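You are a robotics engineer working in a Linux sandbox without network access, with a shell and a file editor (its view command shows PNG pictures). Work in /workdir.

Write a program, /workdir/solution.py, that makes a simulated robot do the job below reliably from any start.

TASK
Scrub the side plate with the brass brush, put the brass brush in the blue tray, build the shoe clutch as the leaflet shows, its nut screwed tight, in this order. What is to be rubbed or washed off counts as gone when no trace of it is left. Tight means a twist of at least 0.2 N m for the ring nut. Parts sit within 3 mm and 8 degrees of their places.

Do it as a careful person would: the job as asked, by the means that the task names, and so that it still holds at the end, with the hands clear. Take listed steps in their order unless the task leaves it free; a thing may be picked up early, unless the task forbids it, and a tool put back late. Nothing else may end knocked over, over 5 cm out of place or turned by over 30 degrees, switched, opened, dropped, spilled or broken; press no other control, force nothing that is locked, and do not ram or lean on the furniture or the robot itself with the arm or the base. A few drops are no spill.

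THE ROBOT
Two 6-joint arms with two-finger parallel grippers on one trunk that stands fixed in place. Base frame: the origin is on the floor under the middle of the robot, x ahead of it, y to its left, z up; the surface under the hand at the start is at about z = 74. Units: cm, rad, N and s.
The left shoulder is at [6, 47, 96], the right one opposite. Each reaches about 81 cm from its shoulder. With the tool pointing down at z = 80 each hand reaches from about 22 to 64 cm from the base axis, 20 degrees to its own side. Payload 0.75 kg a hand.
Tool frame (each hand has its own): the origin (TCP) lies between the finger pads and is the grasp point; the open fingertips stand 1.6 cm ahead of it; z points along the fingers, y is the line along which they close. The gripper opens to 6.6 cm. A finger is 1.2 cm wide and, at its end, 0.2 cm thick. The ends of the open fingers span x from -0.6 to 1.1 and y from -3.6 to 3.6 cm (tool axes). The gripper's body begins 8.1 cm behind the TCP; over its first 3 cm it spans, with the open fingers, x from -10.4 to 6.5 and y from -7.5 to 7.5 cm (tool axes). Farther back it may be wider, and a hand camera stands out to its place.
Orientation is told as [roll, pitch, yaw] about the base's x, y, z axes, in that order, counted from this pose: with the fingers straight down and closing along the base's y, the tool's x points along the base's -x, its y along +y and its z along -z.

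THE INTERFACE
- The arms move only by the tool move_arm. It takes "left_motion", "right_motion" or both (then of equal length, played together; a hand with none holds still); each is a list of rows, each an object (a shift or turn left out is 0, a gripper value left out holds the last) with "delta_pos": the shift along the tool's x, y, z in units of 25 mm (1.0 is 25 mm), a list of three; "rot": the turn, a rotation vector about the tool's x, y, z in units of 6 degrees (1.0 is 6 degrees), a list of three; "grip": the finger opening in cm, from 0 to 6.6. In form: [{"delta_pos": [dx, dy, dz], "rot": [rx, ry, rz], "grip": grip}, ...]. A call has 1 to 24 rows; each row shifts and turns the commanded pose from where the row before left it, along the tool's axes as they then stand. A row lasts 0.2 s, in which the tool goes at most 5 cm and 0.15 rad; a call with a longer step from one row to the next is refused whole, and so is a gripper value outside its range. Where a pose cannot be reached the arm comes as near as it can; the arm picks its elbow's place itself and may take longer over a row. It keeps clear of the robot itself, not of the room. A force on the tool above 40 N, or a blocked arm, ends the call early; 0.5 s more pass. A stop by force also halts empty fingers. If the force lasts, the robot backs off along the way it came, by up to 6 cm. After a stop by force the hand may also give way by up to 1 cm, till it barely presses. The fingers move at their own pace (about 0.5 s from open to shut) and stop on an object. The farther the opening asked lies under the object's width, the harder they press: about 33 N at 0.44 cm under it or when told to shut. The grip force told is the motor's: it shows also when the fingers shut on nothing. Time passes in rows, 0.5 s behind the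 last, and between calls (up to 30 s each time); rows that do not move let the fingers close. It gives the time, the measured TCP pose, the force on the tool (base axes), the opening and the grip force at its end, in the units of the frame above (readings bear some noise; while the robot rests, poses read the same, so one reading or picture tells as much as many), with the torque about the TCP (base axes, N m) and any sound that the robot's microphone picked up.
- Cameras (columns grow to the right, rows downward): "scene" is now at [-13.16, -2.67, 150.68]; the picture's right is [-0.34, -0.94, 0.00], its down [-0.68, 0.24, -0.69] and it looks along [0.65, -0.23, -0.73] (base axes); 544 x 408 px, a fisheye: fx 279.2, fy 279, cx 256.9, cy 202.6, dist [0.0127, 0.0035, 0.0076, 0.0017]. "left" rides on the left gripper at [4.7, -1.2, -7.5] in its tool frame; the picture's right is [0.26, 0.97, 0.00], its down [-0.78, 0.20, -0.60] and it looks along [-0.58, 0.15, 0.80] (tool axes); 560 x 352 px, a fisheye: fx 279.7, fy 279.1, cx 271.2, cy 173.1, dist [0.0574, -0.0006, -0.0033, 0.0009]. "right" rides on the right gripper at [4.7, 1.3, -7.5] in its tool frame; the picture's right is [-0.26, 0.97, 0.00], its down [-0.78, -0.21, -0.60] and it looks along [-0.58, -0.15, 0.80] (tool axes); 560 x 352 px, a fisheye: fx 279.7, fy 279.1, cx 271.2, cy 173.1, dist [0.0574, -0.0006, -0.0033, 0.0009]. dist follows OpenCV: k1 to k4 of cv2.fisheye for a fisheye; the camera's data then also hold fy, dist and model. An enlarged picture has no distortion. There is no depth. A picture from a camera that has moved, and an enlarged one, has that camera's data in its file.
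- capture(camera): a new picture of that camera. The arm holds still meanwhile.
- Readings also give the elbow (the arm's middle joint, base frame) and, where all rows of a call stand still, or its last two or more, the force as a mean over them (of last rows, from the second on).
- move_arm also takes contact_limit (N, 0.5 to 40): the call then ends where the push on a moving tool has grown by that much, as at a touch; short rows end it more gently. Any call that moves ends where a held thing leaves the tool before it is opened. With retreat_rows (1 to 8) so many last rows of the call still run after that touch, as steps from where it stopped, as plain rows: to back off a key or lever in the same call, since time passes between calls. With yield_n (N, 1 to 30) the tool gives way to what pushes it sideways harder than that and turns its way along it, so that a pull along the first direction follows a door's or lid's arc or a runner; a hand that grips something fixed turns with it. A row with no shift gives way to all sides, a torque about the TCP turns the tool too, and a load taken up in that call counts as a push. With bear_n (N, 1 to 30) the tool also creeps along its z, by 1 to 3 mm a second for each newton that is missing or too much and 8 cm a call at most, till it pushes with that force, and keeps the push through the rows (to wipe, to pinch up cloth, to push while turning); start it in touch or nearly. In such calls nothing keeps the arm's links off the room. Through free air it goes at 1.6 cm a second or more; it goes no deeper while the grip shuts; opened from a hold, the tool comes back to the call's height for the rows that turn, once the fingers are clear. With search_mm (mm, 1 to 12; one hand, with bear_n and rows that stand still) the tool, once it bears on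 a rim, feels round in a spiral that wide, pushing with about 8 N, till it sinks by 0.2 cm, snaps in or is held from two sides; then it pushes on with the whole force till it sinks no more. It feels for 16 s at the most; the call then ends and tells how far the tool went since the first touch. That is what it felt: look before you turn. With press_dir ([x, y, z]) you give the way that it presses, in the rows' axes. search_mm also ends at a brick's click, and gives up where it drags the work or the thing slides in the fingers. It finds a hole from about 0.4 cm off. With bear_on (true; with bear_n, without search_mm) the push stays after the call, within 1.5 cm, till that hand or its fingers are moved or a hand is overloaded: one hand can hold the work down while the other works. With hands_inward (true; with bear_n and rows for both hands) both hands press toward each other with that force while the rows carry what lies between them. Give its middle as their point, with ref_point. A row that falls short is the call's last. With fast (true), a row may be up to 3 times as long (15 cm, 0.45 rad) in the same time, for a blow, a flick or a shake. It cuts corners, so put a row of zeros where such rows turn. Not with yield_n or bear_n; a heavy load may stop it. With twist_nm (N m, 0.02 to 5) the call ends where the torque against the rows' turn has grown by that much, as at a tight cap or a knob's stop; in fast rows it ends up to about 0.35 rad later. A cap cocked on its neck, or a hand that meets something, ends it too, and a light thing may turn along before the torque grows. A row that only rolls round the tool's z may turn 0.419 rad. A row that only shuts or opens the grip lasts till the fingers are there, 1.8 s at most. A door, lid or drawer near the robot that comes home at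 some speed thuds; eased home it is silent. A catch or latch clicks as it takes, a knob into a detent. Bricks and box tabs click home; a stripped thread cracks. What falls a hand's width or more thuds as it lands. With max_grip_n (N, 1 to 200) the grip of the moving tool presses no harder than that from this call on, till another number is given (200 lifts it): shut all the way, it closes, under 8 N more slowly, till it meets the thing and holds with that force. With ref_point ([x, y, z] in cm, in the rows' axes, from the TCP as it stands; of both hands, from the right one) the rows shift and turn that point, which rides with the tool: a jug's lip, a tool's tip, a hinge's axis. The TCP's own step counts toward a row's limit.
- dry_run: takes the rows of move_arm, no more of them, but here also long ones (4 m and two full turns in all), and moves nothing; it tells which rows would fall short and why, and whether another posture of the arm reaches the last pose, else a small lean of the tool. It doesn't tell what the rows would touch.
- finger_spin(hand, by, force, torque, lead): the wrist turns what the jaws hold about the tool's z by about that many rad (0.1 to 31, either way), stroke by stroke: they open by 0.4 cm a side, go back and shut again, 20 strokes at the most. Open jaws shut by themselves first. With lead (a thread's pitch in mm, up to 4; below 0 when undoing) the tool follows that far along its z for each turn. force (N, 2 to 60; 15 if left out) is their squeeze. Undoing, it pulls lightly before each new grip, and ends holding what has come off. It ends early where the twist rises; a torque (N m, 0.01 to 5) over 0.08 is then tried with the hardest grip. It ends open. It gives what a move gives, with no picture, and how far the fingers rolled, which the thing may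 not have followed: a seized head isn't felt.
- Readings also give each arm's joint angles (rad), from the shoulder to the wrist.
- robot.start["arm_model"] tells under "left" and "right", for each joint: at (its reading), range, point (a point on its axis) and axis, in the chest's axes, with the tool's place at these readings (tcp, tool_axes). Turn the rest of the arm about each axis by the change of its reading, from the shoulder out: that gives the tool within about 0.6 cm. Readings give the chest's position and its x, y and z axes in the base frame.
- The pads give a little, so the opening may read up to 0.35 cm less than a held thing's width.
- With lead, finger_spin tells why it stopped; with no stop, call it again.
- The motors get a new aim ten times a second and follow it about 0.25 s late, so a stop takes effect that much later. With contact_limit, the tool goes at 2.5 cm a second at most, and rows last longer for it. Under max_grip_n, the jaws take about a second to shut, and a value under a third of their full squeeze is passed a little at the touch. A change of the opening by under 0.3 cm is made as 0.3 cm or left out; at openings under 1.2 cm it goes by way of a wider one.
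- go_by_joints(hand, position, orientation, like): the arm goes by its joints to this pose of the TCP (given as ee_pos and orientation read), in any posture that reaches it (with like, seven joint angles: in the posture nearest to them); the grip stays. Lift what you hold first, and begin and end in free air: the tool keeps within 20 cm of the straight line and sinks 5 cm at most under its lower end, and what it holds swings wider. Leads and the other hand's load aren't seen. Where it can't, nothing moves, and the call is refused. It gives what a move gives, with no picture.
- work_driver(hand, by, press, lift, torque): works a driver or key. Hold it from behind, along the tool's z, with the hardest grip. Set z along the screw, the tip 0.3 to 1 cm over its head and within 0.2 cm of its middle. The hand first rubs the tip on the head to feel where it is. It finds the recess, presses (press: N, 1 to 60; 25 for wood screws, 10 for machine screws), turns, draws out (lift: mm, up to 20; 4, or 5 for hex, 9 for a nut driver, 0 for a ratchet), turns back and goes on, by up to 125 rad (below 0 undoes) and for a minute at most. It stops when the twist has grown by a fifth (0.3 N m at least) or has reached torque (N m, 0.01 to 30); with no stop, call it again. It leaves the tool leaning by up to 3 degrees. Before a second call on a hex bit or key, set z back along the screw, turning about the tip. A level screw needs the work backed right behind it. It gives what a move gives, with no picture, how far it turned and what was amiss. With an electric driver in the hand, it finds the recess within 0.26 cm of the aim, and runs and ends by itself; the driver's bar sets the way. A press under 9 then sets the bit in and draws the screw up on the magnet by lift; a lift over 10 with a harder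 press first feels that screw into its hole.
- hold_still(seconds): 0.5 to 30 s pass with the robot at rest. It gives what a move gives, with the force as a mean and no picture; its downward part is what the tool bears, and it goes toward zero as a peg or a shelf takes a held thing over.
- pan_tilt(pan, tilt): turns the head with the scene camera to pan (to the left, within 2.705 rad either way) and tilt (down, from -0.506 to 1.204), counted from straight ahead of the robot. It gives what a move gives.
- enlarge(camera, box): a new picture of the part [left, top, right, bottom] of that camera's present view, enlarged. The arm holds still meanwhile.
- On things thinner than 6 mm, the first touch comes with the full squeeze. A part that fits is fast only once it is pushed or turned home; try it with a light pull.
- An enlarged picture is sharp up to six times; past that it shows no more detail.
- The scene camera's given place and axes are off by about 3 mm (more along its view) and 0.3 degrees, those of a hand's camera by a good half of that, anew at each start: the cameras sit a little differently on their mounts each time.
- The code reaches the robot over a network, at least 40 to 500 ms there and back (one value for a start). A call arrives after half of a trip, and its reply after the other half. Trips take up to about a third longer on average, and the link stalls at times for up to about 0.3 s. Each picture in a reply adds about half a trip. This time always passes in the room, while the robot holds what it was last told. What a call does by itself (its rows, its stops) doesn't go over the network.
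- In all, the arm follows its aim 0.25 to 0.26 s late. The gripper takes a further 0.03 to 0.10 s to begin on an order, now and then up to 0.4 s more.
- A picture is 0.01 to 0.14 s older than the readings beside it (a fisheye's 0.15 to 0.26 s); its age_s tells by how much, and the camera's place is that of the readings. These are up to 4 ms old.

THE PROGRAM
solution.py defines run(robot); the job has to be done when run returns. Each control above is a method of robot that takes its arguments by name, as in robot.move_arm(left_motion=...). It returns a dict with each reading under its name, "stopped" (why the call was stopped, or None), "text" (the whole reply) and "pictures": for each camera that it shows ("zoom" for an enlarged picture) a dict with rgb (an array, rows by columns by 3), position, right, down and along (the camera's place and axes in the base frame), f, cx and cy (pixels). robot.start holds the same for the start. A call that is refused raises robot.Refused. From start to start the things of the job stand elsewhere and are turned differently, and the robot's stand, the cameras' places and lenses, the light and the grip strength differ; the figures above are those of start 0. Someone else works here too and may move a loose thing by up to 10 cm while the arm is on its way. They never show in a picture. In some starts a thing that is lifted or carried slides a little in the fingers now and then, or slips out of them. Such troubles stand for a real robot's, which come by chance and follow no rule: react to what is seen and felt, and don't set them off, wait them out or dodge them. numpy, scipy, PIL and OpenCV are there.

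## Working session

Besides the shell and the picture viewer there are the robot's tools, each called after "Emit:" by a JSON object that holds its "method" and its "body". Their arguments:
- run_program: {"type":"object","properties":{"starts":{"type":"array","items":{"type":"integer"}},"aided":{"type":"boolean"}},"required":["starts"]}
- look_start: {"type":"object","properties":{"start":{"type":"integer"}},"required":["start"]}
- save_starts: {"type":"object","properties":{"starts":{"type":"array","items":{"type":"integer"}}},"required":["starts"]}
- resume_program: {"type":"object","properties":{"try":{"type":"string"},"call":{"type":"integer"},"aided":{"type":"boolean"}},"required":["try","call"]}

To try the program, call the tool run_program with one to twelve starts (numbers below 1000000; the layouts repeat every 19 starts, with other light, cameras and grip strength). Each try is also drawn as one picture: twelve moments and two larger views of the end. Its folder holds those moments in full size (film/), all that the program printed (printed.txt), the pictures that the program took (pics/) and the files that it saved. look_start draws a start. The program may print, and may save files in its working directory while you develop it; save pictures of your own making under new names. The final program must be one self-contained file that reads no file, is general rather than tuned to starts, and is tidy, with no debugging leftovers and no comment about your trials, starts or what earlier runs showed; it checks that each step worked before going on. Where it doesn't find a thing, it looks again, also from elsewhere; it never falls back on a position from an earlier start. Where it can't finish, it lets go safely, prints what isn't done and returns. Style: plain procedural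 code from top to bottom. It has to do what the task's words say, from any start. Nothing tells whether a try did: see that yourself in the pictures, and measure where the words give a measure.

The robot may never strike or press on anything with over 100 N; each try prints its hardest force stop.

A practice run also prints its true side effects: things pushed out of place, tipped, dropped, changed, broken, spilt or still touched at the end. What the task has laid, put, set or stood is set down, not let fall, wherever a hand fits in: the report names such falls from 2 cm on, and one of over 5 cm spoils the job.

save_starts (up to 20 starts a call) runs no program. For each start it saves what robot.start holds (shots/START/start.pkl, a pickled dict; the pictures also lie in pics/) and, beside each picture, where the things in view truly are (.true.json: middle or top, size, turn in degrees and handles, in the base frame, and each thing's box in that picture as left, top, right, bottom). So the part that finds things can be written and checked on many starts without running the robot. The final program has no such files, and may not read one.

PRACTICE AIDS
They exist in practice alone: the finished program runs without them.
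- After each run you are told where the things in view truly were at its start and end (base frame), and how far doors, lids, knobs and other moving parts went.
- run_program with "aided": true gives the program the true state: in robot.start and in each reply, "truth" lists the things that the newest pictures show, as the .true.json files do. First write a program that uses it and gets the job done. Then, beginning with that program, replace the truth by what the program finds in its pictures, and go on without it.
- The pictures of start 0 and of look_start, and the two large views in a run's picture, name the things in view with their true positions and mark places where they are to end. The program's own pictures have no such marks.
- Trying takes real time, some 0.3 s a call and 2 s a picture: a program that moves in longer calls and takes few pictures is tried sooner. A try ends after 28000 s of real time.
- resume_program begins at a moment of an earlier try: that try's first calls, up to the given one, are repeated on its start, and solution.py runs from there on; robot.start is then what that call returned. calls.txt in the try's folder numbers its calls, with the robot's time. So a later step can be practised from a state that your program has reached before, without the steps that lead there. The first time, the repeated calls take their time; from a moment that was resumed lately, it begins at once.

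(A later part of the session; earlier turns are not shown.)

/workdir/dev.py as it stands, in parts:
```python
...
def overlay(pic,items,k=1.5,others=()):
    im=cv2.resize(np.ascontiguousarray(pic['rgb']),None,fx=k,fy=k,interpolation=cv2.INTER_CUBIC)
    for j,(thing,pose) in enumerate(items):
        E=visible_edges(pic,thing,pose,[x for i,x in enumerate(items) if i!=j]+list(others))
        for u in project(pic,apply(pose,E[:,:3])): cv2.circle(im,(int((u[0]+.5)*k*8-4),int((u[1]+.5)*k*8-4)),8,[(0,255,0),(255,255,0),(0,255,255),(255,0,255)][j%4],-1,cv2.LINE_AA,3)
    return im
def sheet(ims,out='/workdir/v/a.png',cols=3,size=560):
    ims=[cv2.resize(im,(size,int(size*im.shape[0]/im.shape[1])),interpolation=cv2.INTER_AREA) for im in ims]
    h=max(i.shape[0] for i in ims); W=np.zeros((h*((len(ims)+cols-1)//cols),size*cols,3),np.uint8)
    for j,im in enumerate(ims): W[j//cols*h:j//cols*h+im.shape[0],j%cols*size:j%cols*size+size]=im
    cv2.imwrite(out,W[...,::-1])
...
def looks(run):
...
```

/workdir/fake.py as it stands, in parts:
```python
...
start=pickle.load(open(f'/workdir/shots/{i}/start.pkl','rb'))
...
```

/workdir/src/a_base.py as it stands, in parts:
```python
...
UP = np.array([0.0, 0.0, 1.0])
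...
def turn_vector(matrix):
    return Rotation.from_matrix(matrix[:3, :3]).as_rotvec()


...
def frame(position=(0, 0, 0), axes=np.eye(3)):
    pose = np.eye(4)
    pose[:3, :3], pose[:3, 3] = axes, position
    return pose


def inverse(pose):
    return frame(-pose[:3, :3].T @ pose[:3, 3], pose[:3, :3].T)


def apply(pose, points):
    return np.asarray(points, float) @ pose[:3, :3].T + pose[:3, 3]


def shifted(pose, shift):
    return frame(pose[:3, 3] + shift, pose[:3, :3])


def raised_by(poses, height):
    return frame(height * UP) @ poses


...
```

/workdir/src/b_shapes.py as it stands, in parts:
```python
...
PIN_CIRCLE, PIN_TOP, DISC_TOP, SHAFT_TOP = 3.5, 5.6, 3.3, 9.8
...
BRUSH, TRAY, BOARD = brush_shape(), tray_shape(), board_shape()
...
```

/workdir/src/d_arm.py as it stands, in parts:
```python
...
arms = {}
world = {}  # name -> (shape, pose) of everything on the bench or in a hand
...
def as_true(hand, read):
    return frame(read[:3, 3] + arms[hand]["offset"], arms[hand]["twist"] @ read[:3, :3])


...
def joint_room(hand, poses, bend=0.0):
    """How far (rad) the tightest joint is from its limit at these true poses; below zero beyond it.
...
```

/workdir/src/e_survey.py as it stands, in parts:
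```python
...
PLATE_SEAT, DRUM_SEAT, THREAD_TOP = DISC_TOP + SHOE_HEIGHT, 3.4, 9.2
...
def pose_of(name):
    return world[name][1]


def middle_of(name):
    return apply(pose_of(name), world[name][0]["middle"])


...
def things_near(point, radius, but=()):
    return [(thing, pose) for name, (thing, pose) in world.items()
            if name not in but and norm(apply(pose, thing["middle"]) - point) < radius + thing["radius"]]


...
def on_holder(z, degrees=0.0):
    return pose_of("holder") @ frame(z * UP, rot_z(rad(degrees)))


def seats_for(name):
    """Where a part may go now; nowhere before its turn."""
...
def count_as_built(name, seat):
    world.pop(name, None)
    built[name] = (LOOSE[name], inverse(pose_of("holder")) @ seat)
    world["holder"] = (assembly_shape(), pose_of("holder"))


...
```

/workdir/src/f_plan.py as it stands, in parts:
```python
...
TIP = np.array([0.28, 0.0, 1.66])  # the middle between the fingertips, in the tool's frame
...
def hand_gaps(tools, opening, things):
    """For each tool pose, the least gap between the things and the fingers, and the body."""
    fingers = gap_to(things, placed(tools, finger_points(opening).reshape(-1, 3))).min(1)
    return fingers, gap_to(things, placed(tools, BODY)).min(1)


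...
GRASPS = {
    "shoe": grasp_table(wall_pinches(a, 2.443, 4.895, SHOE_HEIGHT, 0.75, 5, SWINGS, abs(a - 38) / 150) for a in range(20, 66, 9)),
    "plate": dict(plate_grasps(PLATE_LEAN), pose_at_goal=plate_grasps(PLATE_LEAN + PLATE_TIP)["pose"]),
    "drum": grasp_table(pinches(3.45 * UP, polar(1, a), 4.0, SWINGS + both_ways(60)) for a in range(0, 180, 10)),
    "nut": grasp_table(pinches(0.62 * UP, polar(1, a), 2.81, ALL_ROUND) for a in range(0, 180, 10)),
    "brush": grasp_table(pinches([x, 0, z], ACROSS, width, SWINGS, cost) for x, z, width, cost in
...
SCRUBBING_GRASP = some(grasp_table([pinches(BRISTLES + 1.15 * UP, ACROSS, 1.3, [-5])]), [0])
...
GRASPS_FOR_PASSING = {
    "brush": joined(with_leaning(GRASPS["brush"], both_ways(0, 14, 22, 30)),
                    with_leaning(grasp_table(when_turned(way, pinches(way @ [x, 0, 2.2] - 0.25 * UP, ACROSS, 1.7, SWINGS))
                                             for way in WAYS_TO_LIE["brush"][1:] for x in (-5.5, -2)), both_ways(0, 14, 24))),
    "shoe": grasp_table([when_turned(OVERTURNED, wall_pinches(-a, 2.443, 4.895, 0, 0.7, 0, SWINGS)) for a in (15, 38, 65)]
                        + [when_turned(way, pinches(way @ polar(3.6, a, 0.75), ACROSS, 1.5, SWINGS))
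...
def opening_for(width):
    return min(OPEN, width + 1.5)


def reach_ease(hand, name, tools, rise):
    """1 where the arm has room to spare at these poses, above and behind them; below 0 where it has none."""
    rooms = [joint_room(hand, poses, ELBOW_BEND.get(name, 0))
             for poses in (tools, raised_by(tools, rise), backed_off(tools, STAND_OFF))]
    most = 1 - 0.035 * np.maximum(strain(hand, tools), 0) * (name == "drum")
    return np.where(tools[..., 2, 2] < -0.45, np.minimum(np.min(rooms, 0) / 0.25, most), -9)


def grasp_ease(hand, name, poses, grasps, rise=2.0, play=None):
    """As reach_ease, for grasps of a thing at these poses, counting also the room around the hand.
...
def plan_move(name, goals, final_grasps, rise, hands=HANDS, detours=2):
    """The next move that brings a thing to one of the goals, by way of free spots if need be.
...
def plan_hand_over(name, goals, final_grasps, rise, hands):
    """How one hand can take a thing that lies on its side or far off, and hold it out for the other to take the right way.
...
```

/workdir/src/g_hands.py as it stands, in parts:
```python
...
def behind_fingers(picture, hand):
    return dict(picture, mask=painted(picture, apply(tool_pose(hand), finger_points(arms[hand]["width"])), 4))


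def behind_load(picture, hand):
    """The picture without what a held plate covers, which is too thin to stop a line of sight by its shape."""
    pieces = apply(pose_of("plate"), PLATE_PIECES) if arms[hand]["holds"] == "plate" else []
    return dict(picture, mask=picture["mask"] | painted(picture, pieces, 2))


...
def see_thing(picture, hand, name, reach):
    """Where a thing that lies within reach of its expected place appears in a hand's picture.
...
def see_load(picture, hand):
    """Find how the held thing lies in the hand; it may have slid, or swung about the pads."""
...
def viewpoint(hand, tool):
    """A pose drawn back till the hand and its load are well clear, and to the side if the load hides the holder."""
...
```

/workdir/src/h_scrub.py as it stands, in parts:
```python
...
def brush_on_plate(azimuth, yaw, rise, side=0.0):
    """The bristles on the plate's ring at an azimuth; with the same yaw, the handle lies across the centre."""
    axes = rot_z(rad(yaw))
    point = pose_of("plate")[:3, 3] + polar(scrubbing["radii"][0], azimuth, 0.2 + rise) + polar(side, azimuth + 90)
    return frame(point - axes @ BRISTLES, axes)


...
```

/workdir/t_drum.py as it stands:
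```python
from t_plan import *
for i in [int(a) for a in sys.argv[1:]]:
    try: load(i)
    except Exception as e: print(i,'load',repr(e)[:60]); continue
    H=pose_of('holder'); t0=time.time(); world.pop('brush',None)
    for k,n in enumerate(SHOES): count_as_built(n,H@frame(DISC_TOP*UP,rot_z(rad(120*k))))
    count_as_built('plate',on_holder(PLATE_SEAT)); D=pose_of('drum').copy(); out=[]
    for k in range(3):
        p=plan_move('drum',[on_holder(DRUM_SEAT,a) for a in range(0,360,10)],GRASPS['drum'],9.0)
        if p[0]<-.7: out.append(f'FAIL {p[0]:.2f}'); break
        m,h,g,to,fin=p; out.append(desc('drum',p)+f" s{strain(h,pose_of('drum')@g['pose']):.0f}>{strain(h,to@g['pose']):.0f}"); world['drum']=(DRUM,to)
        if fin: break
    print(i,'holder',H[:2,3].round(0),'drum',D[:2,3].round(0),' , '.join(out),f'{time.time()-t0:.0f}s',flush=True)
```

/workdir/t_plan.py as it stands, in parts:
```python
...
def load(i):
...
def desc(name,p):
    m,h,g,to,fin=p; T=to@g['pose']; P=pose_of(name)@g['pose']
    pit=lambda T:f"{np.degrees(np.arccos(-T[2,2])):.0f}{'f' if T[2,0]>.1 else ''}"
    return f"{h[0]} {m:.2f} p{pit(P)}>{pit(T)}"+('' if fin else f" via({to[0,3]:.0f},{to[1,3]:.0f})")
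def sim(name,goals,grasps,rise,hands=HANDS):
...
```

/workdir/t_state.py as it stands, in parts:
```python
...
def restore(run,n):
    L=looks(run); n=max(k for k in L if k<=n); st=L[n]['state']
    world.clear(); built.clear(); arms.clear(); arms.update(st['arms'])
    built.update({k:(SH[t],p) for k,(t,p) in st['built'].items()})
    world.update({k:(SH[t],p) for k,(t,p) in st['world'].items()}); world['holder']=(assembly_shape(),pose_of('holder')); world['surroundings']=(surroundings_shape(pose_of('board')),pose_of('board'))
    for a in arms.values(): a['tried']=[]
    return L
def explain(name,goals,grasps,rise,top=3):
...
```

```bash
cd /workdir; cat > t_n1.py <<'EOF'
from t_state import *
from t_plan import sim,desc
import dev
restore('014_start44',272); print(44,sim('shoe 3',[raised_by(s,.6) for s in seats_for('shoe 3')],GRASPS['shoe'],3.0))
restore('014_start55',290); G=[on_holder(SHAFT_TOP + 1, a) for a in (0, 120, 240)]; explain('plate',G,GRASPS['plate'],0.5); print(55,sim('plate',G,GRASPS['plate'],0.5))
for a in arms.values(): a['offset']*=0
restore('014_start55',290)
for a in arms.values(): a['offset']*=0
print(55,sim('plate',G,GRASPS['plate'],0.5))
restore('014_start55',290); count_as_built('plate',on_holder(PLATE_SEAT)); print(55,sim('drum',[on_holder(DRUM_SEAT,a) for a in range(0,360,10)],GRASPS['drum'],9.0))
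restore('014_start38',316); print(38,sim('drum',[on_holder(DRUM_SEAT,a) for a in range(0,360,10)],GRASPS['drum'],9.0))
for run,n in (('014_start47',13),('014_start47',38)):
    L=restore(run,n); print(run,n,[k for k in L if abs(k-n)<3], middle_of('brush') if 'brush' in world else None)
    if 'brush' not in world: continue
    goals = [brush_on_plate(a, a, 0.5) for a in range(0, 360, 30)]
    p=plan_move('brush',goals,SCRUBBING_GRASP,3.0,['left']); print(p[0],p[1] and desc('brush',p), p[1] and apply(p[2]['pose'],TIP))
    t=time.time(); m,mv,g=plan_hand_over('brush',goals,SCRUBBING_GRASP,3.0,['left']); print(m,mv and (mv[0],apply(mv[1]['pose'],TIP),mv[1]['cost'],np.degrees(np.arccos(-(pose_of('brush')@mv[1]['pose'])[2,2])),apply(mv[3]['pose'],TIP)),g is not None,time.time()-t)
EOF
python3 t_n1.py 2>&1 | cut -c1-250; python3 t_drum.py 0 3 15 18 6 1
```

```text
44 shoe 3: r -0.31 p4>5 via(38,-19), l 0.06 p54>54
left offset [-0.45  0.31  0.13] twist [ 1.1 -0.7 -2.1]
  k7 goal1 ease 0.27 here 1.00 cost 0.73 reach 0.27 p39 fing 0.76 body 6.3 [1.22 0.49 0.77] [1.21 0.48 0.78] [1.03 0.74 0.71]
  k67 goal0 ease 0.27 here 0.43 cost 0.73 reach 0.27 p39 fing 0.76 body 6.3 [1.22 0.49 0.77] [1.21 0.48 0.78] [1.03 0.74 0.71]
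  k127 goal2 ease 0.27 here -1.95 cost 0.73 reach 0.27 p39 fing 0.76 body 6.3 [1.22 0.49 0.77] [1.21 0.48 0.78] [1.03 0.74 0.71]
right offset [-0.32  0.26 -0.18] twist [-3.8 -0.9  0.8]
  k53 goal1 ease -0.11 here -1.59 cost 0.06 reach -0.11 p30 fing 0.76 body 6.7 [1.27 0.31 1.28] [1.27 0.3  1.29] [1.16 0.39 1.32]
  k113 goal0 ease -0.11 here -1.63 cost 0.06 reach -0.11 p30 fing 0.76 body 6.7 [1.27 0.31 1.28] [1.27 0.3  1.29] [1.16 0.39 1.32]
  k173 goal2 ease -0.11 here -1.75 cost 0.06 reach -0.11 p30 fing 0.76 body 6.7 [1.27 0.31 1.28] [1.27 0.3  1.29] [1.16 0.39 1.32]
55 plate: l -0.01 p37>37
55 plate: l 0.12 p32>32
Traceback (most recent call last):
  File "/workdir/t_n1.py", line 10, in <module>
    restore('014_start55',290); count_as_built('plate',on_holder(PLATE_SEAT)); print(55,sim('drum',[on_holder(DRUM_SEAT,a) for a in range(0,360,10)],GRASPS['drum'],9.0))
                                                                                        ~~~^^^^^^^^^^^^^^^^^^^^^^^^^^^^^^^^^^^^^^^^^^^^^^^^^^^^^^^^^^^^^^^^^^^^^^^^^^^^^
  File "/workdir/t_plan.py", line 21, in sim
    p=plan_move(name,goals,grasps,rise,hands)
  File "/workdir/src/f_plan.py", line 216, in plan_move
    here = grasp_ease(hand, name, pose_of(name), grasps)
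                                  ~~~~~~~^^^^^^
  File "/workdir/src/e_survey.py", line 21, in pose_of
    return world[name][1]
           ~~~~~^^^^^^
KeyError: 'drum'
0 holder [53.  3.] drum [ 58. -23.] r 0.69 p60>60 s-3>8 3s
3 holder [53.  8.] drum [ 57. -17.] r 0.57 p54>54 via(40,-3) s-1>-1 , l 1.23 p54>54 s1>2 4s
15 holder [60. 13.] drum [64. -6.] r 0.06 p61>60 via(46,2) s10>3 , l 1.15 p60>60 s1>3 3s
18 holder [59.  3.] drum [ 63. -16.] r 0.32 p61>60 s7>11 2s
6 holder [58. -7.] drum [ 61. -28.] r 1.06 p60>60 s-2>5 1s
1 holder [53. -2.] drum [ 43. -30.] r 1.10 p51>60 s-10>5 2s
```

```bash
cd /workdir; sed -i "s/^restore('014_start55',290); count_as_built/restore('014_start55',294); count_as_built/; s/restore('014_start38',316)/restore('014_start38',319)/; s/('014_start47',13),('014_start47',38)/('014_start47',15),('014_start47',38)/" t_n1.py; python3 t_n1.py 2>&1 | cut -c1-250 | tail -9; grep -E "> survey" runs/014_start47/log.txt | head -3 | cut -c1-500
```

```text
  k173 goal2 ease -0.11 here -1.75 cost 0.06 reach -0.11 p30 fing 0.76 body 6.7 [1.27 0.31 1.28] [1.27 0.3  1.29] [1.16 0.39 1.32]
55 plate: l -0.01 p37>37
55 plate: l 0.12 p32>32
55 drum: r 0.82 p60>60
38 drum: r 0.56 p60>60
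014_start47 15 [14, 16] [61.22 -8.64 78.13]
-3.4899853030622223 l -3.49 p20>5 [ 6.4  -0.    1.15]
0.5902966039088902 ('right', array([5.96, 0.05, 0.81]), np.float64(0.4932939777916337), np.float64(31.500389896952093), array([-1.67, -0.  ,  2.  ])) False 1.4737420082092285
014_start47 38 [36, 37, 38, 39, 40] None
[11 7]    -> survey {'board': ([47.8, -7.2, 75.2], 0), 'holder': ([53.2, -7.2, 79.2], 0), 'tray': ([54.5, 15.6, 76.1], 0), 'plate': ([37.9, 7.3, 76.7], 0), 'brush': ([61.2, -8.6, 78.1], 15), 'drum': ([49.7, -22.4, 77.9], 0), 'shoe 1': ([36.0, -21.1, 76.0], 1), 'shoe 2': ([33.4, -30.2, 75.9], 0), 'shoe 3': ([37.3, -8.0, 76.0], 0), 'nut': ([48.9, 3.2, 75.8], 2)} cpu3.2
[37 40]    -> survey {'board': ([47.8, -7.2, 75.2], 0), 'holder': ([53.2, -7.2, 79.2], 0), 'tray': ([54.5, 15.6, 76.1], 0), 'shoe 1': ([36.0, -21.1, 76.0], 0), 'shoe 2': ([33.4, -30.2, 76.0], 1), 'shoe 3': ([37.3, -8.0, 75.9], 0), 'plate': ([37.9, 7.3, 76.7], 1), 'drum': ([49.7, -22.4, 77.9], 0), 'nut': ([49.0, 3.2, 75.8], 2), 'brush': ([63.4, -13.4, 77.5], 101)} cpu3.3
[44 40]    -> survey {'board': ([47.8, -7.2, 75.2], 0), 'holder': ([53.2, -7.2, 79.2], 0), 'tray': ([54.5, 15.6, 76.1], 0), 'brush': ([63.6, -13.5, 77.4], 102), 'shoe 1': ([36.0, -21.2, 75.9], 0), 'shoe 2': ([33.4, -30.2, 76.0], 1), 'shoe 3': ([37.3, -8.0, 76.0], 0), 'plate': ([37.9, 7.3, 76.7], 1), 'drum': ([49.7, -22.4, 77.9], 0), 'nut': ([48.9, 3.2, 75.9], 2)} cpu1.1
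```

```bash
cd /workdir; cat > t_n2.py <<'EOF'
from t_state import *
from t_plan import sim,desc
import dev
L=looks('014_start47')
ns=[n for n in L if 38<=n<=60 and 'brush' in L[n]['state']['world']]; print(ns)
restore('014_start47',ns[0]); print(middle_of('brush'),pose_of('brush')[:3,:3].round(2), list(world))
goals = [brush_on_plate(a, a, 0.5) for a in range(0, 360, 30)] if 'plate' in world else None
if goals is None:
    W=dict(world); restore('014_start47',15); world['brush']=W['brush']; goals = [brush_on_plate(a, a, 0.5) for a in range(0, 360, 30)]
    for a in arms.values(): a['offset']*=0; a['twist']=np.eye(3)
G=GRASPS_FOR_PASSING['brush']; print(len(G['cost']))
e=grasp_ease('right','brush',pose_of('brush'),G); r=reach_ease('right','brush',pose_of('brush')@G['pose'],2.0)
for k in np.argsort(-(e-G['cost']))[:6]: print(k,e[k],r[k],G['cost'][k],apply(G['pose'][k],TIP),np.degrees(np.arccos(-(pose_of('brush')@G['pose'][k])[2,2])))
t=time.time(); m,mv,g=plan_hand_over('brush',goals,SCRUBBING_GRASP,3.0,['left']); print(m,mv and (mv[0],apply(mv[1]['pose'],TIP),mv[1]['cost'],np.degrees(np.arccos(-(pose_of('brush')@mv[1]['pose'])[2,2])),apply(mv[3]['pose'],TIP)),g is not None,time.time()-t)
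EOF
python3 t_n2.py 2>&1 | cut -c1-250
cat > t_n3.py <<'EOF'
from t_state import *
import dev,re
# replay of the plate looks of run 49 and others
for run in sys.argv[1:]:
    L=looks(run)
    for n,r in L.items():
        h=r['camera']
        if h=='scene' or r['state']['arms'][h]['holds']!='plate' or not any(f[0]=='holder' for f in r['fits']): continue
        restore(run,n); pic=behind_fingers(r['pic'],h); old=[(f[0],round(f[2],2)) for f in r['fits']]; F=[]; f0=dev.fit
        def spy(*a,**k):
            x=f0(*a,**k); F.append((a[1]['name'],round(x[1],2))); return x
        dev.fit=spy; y0=arms[h]['in_hand'].copy(); t=time.time()
        try:
            see_load(pic,h); P=see_thing(behind_load(pic,h),h,'holder',2.5); res=(P-pose_of('holder'))[:3,3]
        except Failed as e: res=e
        dev.fit=f0
        print(run[4:],n,old,'->',F,'spin',np.degrees(turn_vector(inverse(y0)@arms[h]['in_hand']))[2].round(1),res,f'{time.time()-t:.1f}s')
EOF
python3 t_n3.py 014_start49 2>&1 | cut -c1-250 | head -40
```

```text
[41, 42, 43, 44, 48, 49, 50, 51, 55, 56, 57, 58]
[ 63.57 -13.55  77.37] [[ 0.26 -0.29  0.92]
 [-0.91  0.25  0.33]
 [-0.33 -0.92 -0.2 ]] ['board', 'surroundings', 'holder', 'tray', 'brush']
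1690
1050 -0.2604621821088943 0.1763342563502519 0.2508068177946749 [-1.88 -0.08  2.47] 52.10808987731609
1024 -0.2637131745814993 -0.06219271580042296 0.2508068177946749 [-5.38 -0.08  2.47] 52.10808987731609
1022 -0.4335049962433839 -0.4335049962433839 0.2813586742051427 [-5.26 -0.08  2.47] 49.974349909585825
1048 -0.4422974080269242 -0.4422974080269242 0.2813586742051427 [-1.76 -0.08  2.47] 49.974349909585825
1046 -0.4127128794712611 -0.4127128794712611 0.31415791961552497 [-1.67 -0.08  2.47] 49.72736523216122
1204 -0.6364900881700738 1.0 0.18135867420514273 [-1.76 -0.05  2.46] 59.04009757836816
-0.16895456732589686 ('right', array([-1.88, -0.08,  2.47]), np.float64(0.2508068177946749), np.float64(52.10808987731609), array([ 6.4 , -0.  ,  1.15])) True 0.9226498603820801
start49 264 [('plate', 0.77), ('holder', 0.31), ('holder', 0.34)] -> [('plate', 0.77), ('holder', 0.58), ('holder', 0.76)] spin 0.5 [ 0.3  -0.42 -0.31] 0.7s
start49 290 [('plate', 0.85), ('holder', 0.25), ('holder', 0.28)] -> [('plate', 0.84), ('holder', 0.84)] spin 0.0 [ 0.21 -0.24  0.3 ] 0.2s
start49 319 [('plate', 0.68), ('holder', 0.31), ('holder', 0.59)] -> [('plate', 0.85), ('holder', 0.47), ('holder', 0.78)] spin -9.6 [ 0.61 -0.78  0.94] 1.1s
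start49 321 [('plate', 0.7), ('holder', 0.72)] -> [('plate', 0.88), ('holder', 0.79)] spin -10.4 [-0.04  0.04  0.13] 0.4s
start49 323 [('plate', 0.71), ('holder', 0.73)] -> [('plate', 0.88), ('holder', 0.79)] spin -9.5 [ 0.01 -0.    0.  ] 0.4s
start49 325 [('plate', 0.69), ('holder', 0.57), ('holder', 0.57)] -> [('plate', 0.87), ('holder', 0.63)] spin -9.1 [-0.05 -0.05  0.04] 0.3s
start49 327 [('plate', 0.71), ('holder', 0.58), ('holder', 0.58)] -> [('plate', 0.89), ('holder', 0.65)] spin -8.9 [ 0.13 -0.03 -0.1 ] 0.3s
start49 329 [('plate', 0.69), ('holder', 0.56), ('holder', 0.57)] -> [('plate', 0.9), ('holder', 0.61)] spin -11.9 [-0.07 -0.03  0.01] 0.3s
start49 331 [('plate', 0.71), ('holder', 0.56), ('holder', 0.57)] -> [('plate', 0.92), ('holder', 0.63)] spin -13.3 [ 0.05  0.02 -0.08] 0.3s
start49 333 [('plate', 0.69), ('holder', 0.55), ('holder', 0.55)] -> [('plate', 0.89), ('holder', 0.61)] spin -13.8 [ 0.   -0.05  0.21] 0.3s
start49 335 [('plate', 0.7), ('holder', 0.57), ('holder', 0.57)] -> [('plate', 0.9), ('holder', 0.62)] spin -13.8 [-0.03  0.04 -0.17] 0.3s
start49 337 [('plate', 0.7), ('holder', 0.53), ('holder', 0.53)] -> [('plate', 0.91), ('holder', 0.56), ('holder', 0.57)] spin -14.2 [ 0.15  0.08 -0.13] 0.8s
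start49 339 [('plate', 0.38), ('plate', 0.87), ('holder', 0.59), ('holder', 0.59)] -> [('plate', 0.87), ('holder', 0.61)] spin -13.3 [-0.06 -0.06  0.12] 0.3s
start49 381 [('plate', 0.79), ('holder', 0.23), ('holder', 0.22)] -> [('plate', 0.8), ('holder', 0.71)] spin -0.4 [-0.23  0.59 -0.03] 0.2s
start49 406 [('plate', 0.81), ('holder', 0.63)] -> [('plate', 0.8), ('holder', 0.78)] spin -0.3 [ 0.11  0.06 -0.4 ] 0.4s
start49 408 [('plate', 0.82), ('holder', 0.74)] -> [('plate', 0.81), ('holder', 0.79)] spin -0.4 [ 0.    0.03 -0.  ] 0.4s
start49 410 [('plate', 0.8), ('holder', 0.7)] -> [('plate', 0.79), ('holder', 0.75)] spin -0.1 [ 0.01 -0.02 -0.  ] 0.4s
start49 412 [('plate', 0.81), ('holder', 0.55), ('holder', 0.56)] -> [('plate', 0.79), ('holder', 0.61)] spin -0.1 [-0.05  0.    0.03] 0.3s
start49 414 [('plate', 0.58), ('plate', 0.83), ('holder', 0.62)] -> [('plate', 0.58), ('plate', 0.81), ('holder', 0.64)] spin -1.5 [-0.   -0.06 -0.02] 0.4s
start49 416 [('plate', 0.85), ('holder', 0.57), ('holder', 0.58)] -> [('plate', 0.84), ('holder', 0.61)] spin -0.1 [-0.01  0.03 -0.03] 0.3s
start49 418 [('plate', 0.81), ('holder', 0.66)] -> [('plate', 0.8), ('holder', 0.69)] spin -0.2 [ 0.02 -0.07  0.02] 0.3s
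```

```bash
cd /workdir; cat > t_n4.py <<'EOF'
from t_state import *
import dev,re
for run in sys.argv[1:]:
    txt=open(f'runs/{run}/log.txt').read(); L=looks(run)
    for n in re.findall(r"\[(\d+) \d+\] approach_holder (?:left|right)\n",txt):
        n=max(k for k in L if k<=int(n)); restore(run,n); h=L[n]['camera']; name=arms[h]['holds']
        if not name: continue
        s=pickle.load(open('shots/0/start.pkl','rb')); arms[h]['lens']=s['pictures'][h]
        m=min(k for k in L if k>n+1); T1=as_true(h,L[m]['state']['arms'][h]['read'])
        m2=min(k for k in L if k>m); T=L[m2]['state']['arms'][h]; 
        if T['holds']!=name: tool=shifted(T1,-4*UP)
        else: tool=frame(T['read'][:3,3]+T['offset'],T['twist']@T['read'][:3,:3])
        t=time.time(); V=viewpoint(h,tool); print(run[4:],n,name,h,'shift',(V-tool)[:3,3],'old',(T1-tool)[:3,3],f'room {joint_room(h,V):.2f} {time.time()-t:.2f}s')
EOF
python3 t_n4.py 014_start49 014_start56 014_start38 2>&1 | cut -c1-200; (python3 fake.py 9 > /tmp/f9.txt 2>&1 & python3 fake.py 15 > /tmp/f15.txt 2>&1; wait); tail -3 /tmp/f9.txt /tmp/f15.txt
```

```text
start49 144 shoe 1 right shift [-6.7   4.07  4.23] old [-5.82  0.96  4.09] room 0.26 0.33s
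start49 175 shoe 2 right shift [-1.77 -3.94  2.53] old [-1.98 -3.87  1.28] room 0.31 0.60s
start49 226 shoe 3 left shift [-3.69  3.93  2.63] old [-3.14  3.6   2.11] room 0.25 0.78s
start49 262 plate left shift [ 4.02 13.56  7.74] old [  8.87 -11.92   8.03] room 0.56 1.13s
start49 287 plate left shift [ 0.35 -0.43  2.95] old [ 11.76 -10.3    9.19] room 0.49 0.18s
start49 317 plate left shift [3.67 4.95 2.61] old [-1.63  1.83  1.55] room 0.09 0.92s
start49 379 plate right shift [ 0.49 -0.12  2.96] old [ 10.99 -15.61   9.31] room 0.11 0.42s
start49 404 plate right shift [-2.26  3.77  1.87] old [ 0.96 -2.37  2.  ] room 0.07 0.93s
start49 496 nut left shift [-1.37  2.47  1.01] old [-1.4   2.43  0.41] room 0.31 0.96s
start56 185 shoe 1 right shift [-4.65 -0.55  1.76] old [-4.91 -0.61  1.58] room 0.27 0.30s
start56 253 shoe 3 left shift [-1.03  2.42  1.44] old [-0.55  3.67  1.49] room 0.29 0.61s
start56 305 shoe 2 left shift [-3.67  3.94  2.64] old [-3.2   3.28  2.33] room 0.22 0.84s
start56 339 plate left shift [-2.15 -3.29  2.07] old [-2.53 -0.83  1.78] room 0.04 0.73s
start56 413 nut left shift [-1.71  2.1   1.3 ] old [-2.15  1.83  0.91] room 0.25 1.29s
start38 162 shoe 2 right shift [-0.74 -6.34  2.88] old [-0.81 -6.21  3.08] room 0.34 0.36s
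start38 198 shoe 1 right shift [-4.49 -0.15  2.2 ] old [-5.12 -0.39  0.98] room 0.34 0.50s
start38 261 shoe 3 left shift [-2.07  2.9   4.91] old [1.2  0.18 4.09] room 0.30 1.00s
start38 291 plate left shift [ 3.83 -0.35  2.04] old [-2.67 -0.37  1.4 ] room 0.15 0.76s
start38 584 nut left shift [-1.81  1.55  1.82] old [-1.35  1.93  1.16] room 0.33 1.57stail: option used in invalid context -- 3
```

```bash
cd /workdir; tail -n 3 /tmp/f9.txt; tail -n 3 /tmp/f15.txt; grep -E "FAILED|OK |> plan_|drag" /tmp/fake9/log.txt | cut -c1-140; grep -E "FAILED|OK |> plan_|drag" /tmp/fake15/log.txt | cut -c1-140 | tail -8
```

```text
Trouble: no hand can take the brush where it is to go
Not done: scrubbing the side plate, putting the brush in the tray, fitting the parts, screwing the nut tight.
sim 7 calls 5 pics 82 cpu 11 real min 3
Not sure: the nut is down on the drum, but the twist was not felt to grow enough.
The job is done.
sim 894 calls 544 pics 196 cpu 33 real min 45
[5 7]    -> plan_move left merit -4.48 p15>p5 to [36.2   6.92 77.3 ] yaw 0 goal True cpu0.2
[5 7]    -> plan_hand_over merit -9.00  cpu0.3
[5 7] FAILED STEP scrub_plate Failed('no hand can take the brush where it is to go')
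[5 7]    -> plan_move left merit -4.48 p15>p5 to [36.2   6.92 77.3 ] yaw 0 goal True cpu0.2
[5 7]    -> plan_hand_over merit -9.00  cpu0.3
[5 7] FAILED STEP scrub_plate Failed('no hand can take the brush where it is to go')
[5 7]    -> plan_move left merit -4.48 p15>p5 to [36.2   6.92 77.3 ] yaw 0 goal True cpu0.2
[5 7]    -> plan_hand_over merit -9.00  cpu0.3
[5 7] FAILED STEP scrub_plate Failed('no hand can take the brush where it is to go')
[5 7]    -> plan_move left merit -4.48 p15>p5 to [36.2   6.92 77.3 ] yaw 0 goal True cpu0.2
[5 7]    -> plan_hand_over merit -9.00  cpu0.3
[5 7] FAILED STEP scrub_plate Failed('no hand can take the brush where it is to go')
[5 7]    -> plan_move left merit -4.48 p15>p5 to [36.2   6.92 77.3 ] yaw 0 goal True cpu0.2
[5 7]    -> plan_hand_over merit -9.00  cpu0.3
[5 7] FAILED STEP scrub_plate Failed('no hand can take the brush where it is to go')
[5 7]    -> plan_move left merit -4.48 p15>p5 to [36.2   6.92 77.3 ] yaw 0 goal True cpu0.2
[5 7]    -> plan_hand_over merit -9.00  cpu0.3
[5 7] FAILED STEP scrub_plate Failed('no hand can take the brush where it is to go')
[5 7]    -> plan_move left merit -4.48 p15>p5 to [36.2   6.92 77.3 ] yaw 0 goal True cpu0.2
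[5 7]    -> plan_hand_over merit -9.00  cpu0.3
[5 7] FAILED STEP scrub_plate Failed('no hand can take the brush where it is to go')
[5 7]    -> plan_move left merit -4.48 p15>p5 to [36.2   6.92 77.3 ] yaw 0 goal True cpu0.2
[5 7]    -> plan_hand_over merit -9.00  cpu0.3
[5 7] FAILED STEP scrub_plate Failed('no hand can take the brush where it is to go')
[5 7]    -> plan_move left merit -4.48 p15>p5 to [36.2   6.92 77.3 ] yaw 0 goal True cpu0.2
[5 7]    -> plan_hand_over merit -9.00  cpu0.3
[5 7] FAILED STEP scrub_plate Failed('no hand can take the brush where it is to go')
[5 7]    -> plan_move left merit -4.48 p15>p5 to [36.2   6.92 77.3 ] yaw 0 goal True cpu0.2
[5 7]    -> plan_hand_over merit -9.00  cpu0.3
[5 7] FAILED STEP scrub_plate Failed('no hand can take the brush where it is to go')
[5 7]    -> plan_move left merit -4.48 p15>p5 to [36.2   6.92 77.3 ] yaw 0 goal True cpu0.2
[5 7]    -> plan_hand_over merit -9.00  cpu0.3
[5 7] FAILED STEP scrub_plate Failed('no hand can take the brush where it is to go')
[5 7]    -> plan_move left merit -4.48 p15>p5 to [36.2   6.92 77.3 ] yaw 0 goal True cpu0.2
[5 7]    -> plan_hand_over merit -9.00  cpu0.3
[5 7] FAILED STEP scrub_plate Failed('no hand can take the brush where it is to go')
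[5 7]    -> plan_move left merit -4.48 p15>p5 to [36.2   6.92 77.3 ] yaw 0 goal True cpu0.2
[5 7]    -> plan_hand_over merit -9.00  cpu0.3
[5 7] FAILED STEP scrub_plate Failed('no hand can take the brush where it is to go')
[5 7]    -> plan_move left merit -4.48 p15>p5 to [36.2   6.92 77.3 ] yaw 0 goal True cpu0.2
[5 7]    -> plan_hand_over merit -9.00  cpu0.3
[5 7] FAILED STEP scrub_plate Failed('no hand can take the brush where it is to go')
[5 7]    -> plan_move left merit -4.48 p15>p5 to [36.2   6.92 77.3 ] yaw 0 goal True cpu0.2
[5 7]    -> plan_hand_over merit -9.00  cpu0.3
[5 7] FAILED STEP scrub_plate Failed('no hand can take the brush where it is to go')
[5 7]    -> plan_move left merit -4.48 p15>p5 to [36.2   6.92 77.3 ] yaw 0 goal True cpu0.2
[5 7]    -> plan_hand_over merit -9.00  cpu0.3
[5 7] FAILED STEP scrub_plate Failed('no hand can take the brush where it is to go')
[300 460]    -> plan_move right merit 0.07 p61>p60 to [46.05  1.58 75.2 ] yaw 0 goal False cpu3.2
[307 469] drag_nearer right
[316 483]    -> plan_move left merit 1.15 p60>p60 to [59.52 13.25 78.6 ] yaw 20 goal True cpu1.6
[324 496] drag_nearer left
[355 530] OK fit_next_part
[357 538]    -> plan_move left merit 1.38 p32>p33 to [59.52 13.25 84.4 ] yaw -80 goal True cpu2.4
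[379 563] OK fit_next_part
[543 891] OK screw_nut
```

```bash
cd /workdir; cat > t_n5.py <<'EOF'
from t_plan import *
from t_state import restore
def rep():
    print(middle_of('brush'),pose_of('brush')[:3,:3].round(2).tolist(),'ends',apply(pose_of('brush'),[[-8.5,0,1.7],[8.5,0,1.7]]),pose_of('holder')[:3,3])
    G=GRASPS_FOR_PASSING['brush']
    e=grasp_ease('right','brush',pose_of('brush'),G); r=reach_ease('right','brush',pose_of('brush')@G['pose'],2.0)
    seen=set()
    for k in np.argsort(-(e-G['cost'])):
        key=round(apply(G['pose'][k],TIP)[0]/1.5)
        if key in seen: continue
        seen.add(key)
        T=pose_of('brush')@G['pose'][k]; f,b=hand_gaps(T[None],opening_for(G['width'][k]),things_near(O,np.inf,but=['brush']))
        print(k,f"ease {e[k]:.2f} reach {r[k]:.2f} cost {G['cost'][k]:.2f} fing {f[0]:.2f} body {b[0]:.2f}",apply(G['pose'][k],TIP),np.degrees(np.arccos(-T[2,2])).round())
load(9); rep()
restore('014_start47',15); rep()
for r in glob.glob('runs/0*_start*'):
    if int(r.split('start')[1])%19==9: print(r)
EOF
python3 t_n5.py
```

```text
[64.89 -9.81 75.65] [[-0.02, 1.0, -0.07], [-0.99, -0.01, 0.17], [0.17, 0.07, 0.98]] ends [[ 65.09  -1.46  74.03]
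 [ 64.72 -18.22  76.87]] [54.18 -7.83 75.2 ]
615 ease -0.32 reach -0.32 cost 0.33 fing -0.60 body -1.45 [3.26 0.05 0.91] 22.0
591 ease -0.38 reach -0.38 cost 0.31 fing -0.99 body -1.81 [1.17 0.05 0.91] 29.0
700 ease -0.32 reach -0.32 cost 0.48 fing -0.95 body -2.12 [-2.49  0.07  2.01] 49.0
801 ease -0.33 reach -0.33 cost 0.50 fing -1.20 body -0.44 [-5.89  0.1   2.03] 43.0
766 ease -0.38 reach -0.38 cost 0.47 fing -0.37 body 0.64 [6.35 0.07 0.81] 28.0
431 ease -1.47 reach -1.47 cost 0.01 fing -0.74 body -3.66 [-2.12  0.    2.  ] 5.0
396 ease -2.23 reach -2.23 cost 0.17 fing -1.05 body -4.10 [-5.17 -0.    2.  ] 43.0
474 ease -2.22 reach -2.22 cost 0.22 fing -0.74 body -3.98 [ 3.83 -0.    0.9 ] 43.0
496 ease -2.69 reach -2.69 cost 0.38 fing -0.84 body -4.09 [ 6.79 -0.    0.8 ] 57.0
[61.22 -8.64 78.13] [[-0.1, 0.99, -0.08], [-0.97, -0.08, 0.25], [0.24, 0.11, 0.96]] ends [[ 62.1   -0.49  75.89]
 [ 60.38 -16.9   79.99]] [53.24 -7.2  75.2 ]
747 ease 0.99 reach 0.99 cost 0.44 fing 0.54 body 1.97 [3.17 0.07 0.91] 32.0
645 ease 1.00 reach 1.00 cost 0.49 fing 1.22 body 2.14 [5.96 0.05 0.81] 32.0
593 ease 0.65 reach 0.65 cost 0.34 fing 0.19 body 1.66 [1.11 0.05 0.91] 32.0
570 ease 0.08 reach 0.56 cost 0.40 fing 0.05 body 0.68 [-2.49  0.05  2.01] 43.0
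821 ease -0.34 reach -0.34 cost 0.31 fing -0.22 body -0.37 [-2.12  0.1   2.03] 35.0
540 ease -0.60 reach -0.60 cost 0.44 fing -0.25 body -0.28 [-5.89  0.05  2.01] 32.0
474 ease -2.02 reach -2.02 cost 0.22 fing 0.01 body -1.29 [ 3.83 -0.    0.9 ] 47.0
396 ease -2.12 reach -2.12 cost 0.17 fing -0.10 body -2.12 [-5.17 -0.    2.  ] 47.0
496 ease -2.49 reach -2.49 cost 0.38 fing 0.71 body -1.36 [ 6.79 -0.    0.8 ] 61.0
runs/006_start9
runs/014_start47
```

Emit:
{"method": "look_start", "body": {"start": 9}}

```text
t: 0.0
left_ee_pos: [26.64, 11.19, 106.4]
left_orientation: [0.012, 0.008, -0.003]
left_contact_force: [0.4, -0.3, -0.4]
left_torque: [0.03, -0.03, -0.01]
left_grip_width: 6.6
left_grip_force: 0.1
left_joint angles: [1.047, 0.197, 0.0, 1.304, 0.002, 1.656, 1.042]
left_elbow: [11.92, 36.92, 124.31]
right_ee_pos: [31.18, -16.55, 106.33]
right_orientation: [-0.007, 0.01, 0.004]
right_contact_force: [-0.6, 0.2, -0.2]
right_torque: [-0.06, 0.0, 0.0]
right_grip_width: 6.6
right_grip_force: 0.0
right_joint angles: [0.878, 0.131, 0.0, 1.396, 0.003, 1.628, 0.873]
right_elbow: [12.19, -39.49, 125.0]
chest position: [-0.02, 0.0, 96.0]
chest axes: [[1.0, -0.0004, 0.0], [0.0004, 1.0, 0.0], [0.0, 0.0, 1.0]]
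head pan, tilt: [-0.024, 1.201]
pictures: runs/015_start9/pics/000_scene.png, runs/015_start9/pics/000_right.png, runs/015_start9/pics/000_left.png
```

View /workdir/runs/015_start9/pics/000_scene.png

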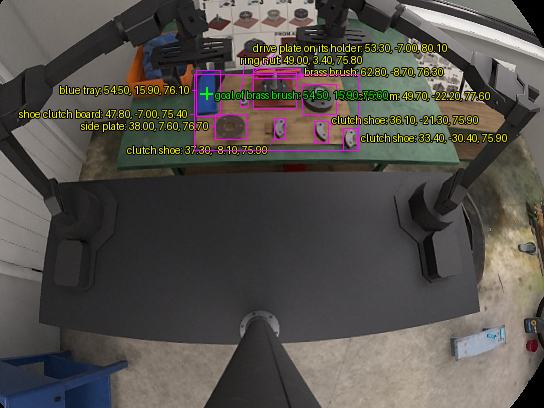

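```bash
cd /workdir; python3 - <<'EOF'
import json
for t in json.load(open('shots/9/pics/000_scene.true.json'))['things']:
    if 'brush' in t['name'] or 'drive' in t['name'] or 'holder' in t['name']: print(t)
EOF
cat > t_n6.py <<'EOF'
from t_plan import *
import dev
F=[]; f0=dev.fit
def spy(*a,**k):
    x=f0(*a,**k); F.append((a[0],a[1],x)); return x
dev.fit=spy
load(9)
ims=[]
for pic,th,(p,q) in F:
    if th is BRUSH: print(q,apply(p,th['middle'])); ims+= [pic['rgb'],overlay(pic,[(BRUSH,p)]),overlay(pic,[(BRUSH,pose_of('brush'))])]
sheet(ims)
EOF
python3 t_n6.py
```

```text
{'name': 'brass brush', 'centre': [62.8, -8.7, 76.3], 'size': [17.0, 1.6, 3.2], 'yaw': -88.0, 'tilt': 6, 'foot_top_z': [73.8, 78.8], 'box': [253, 68, 300, 78]}
{'name': 'drive plate on its holder', 'centre': [53.3, -7.0, 80.1], 'size': [14.0, 14.0, 9.8], 'yaw': -90.0, 'tilt': 0, 'foot_top_z': [75.2, 85.0], 'box': [253, 72, 296, 108]}
0.8106188588111016 [63.86 -9.59 76.63]
```

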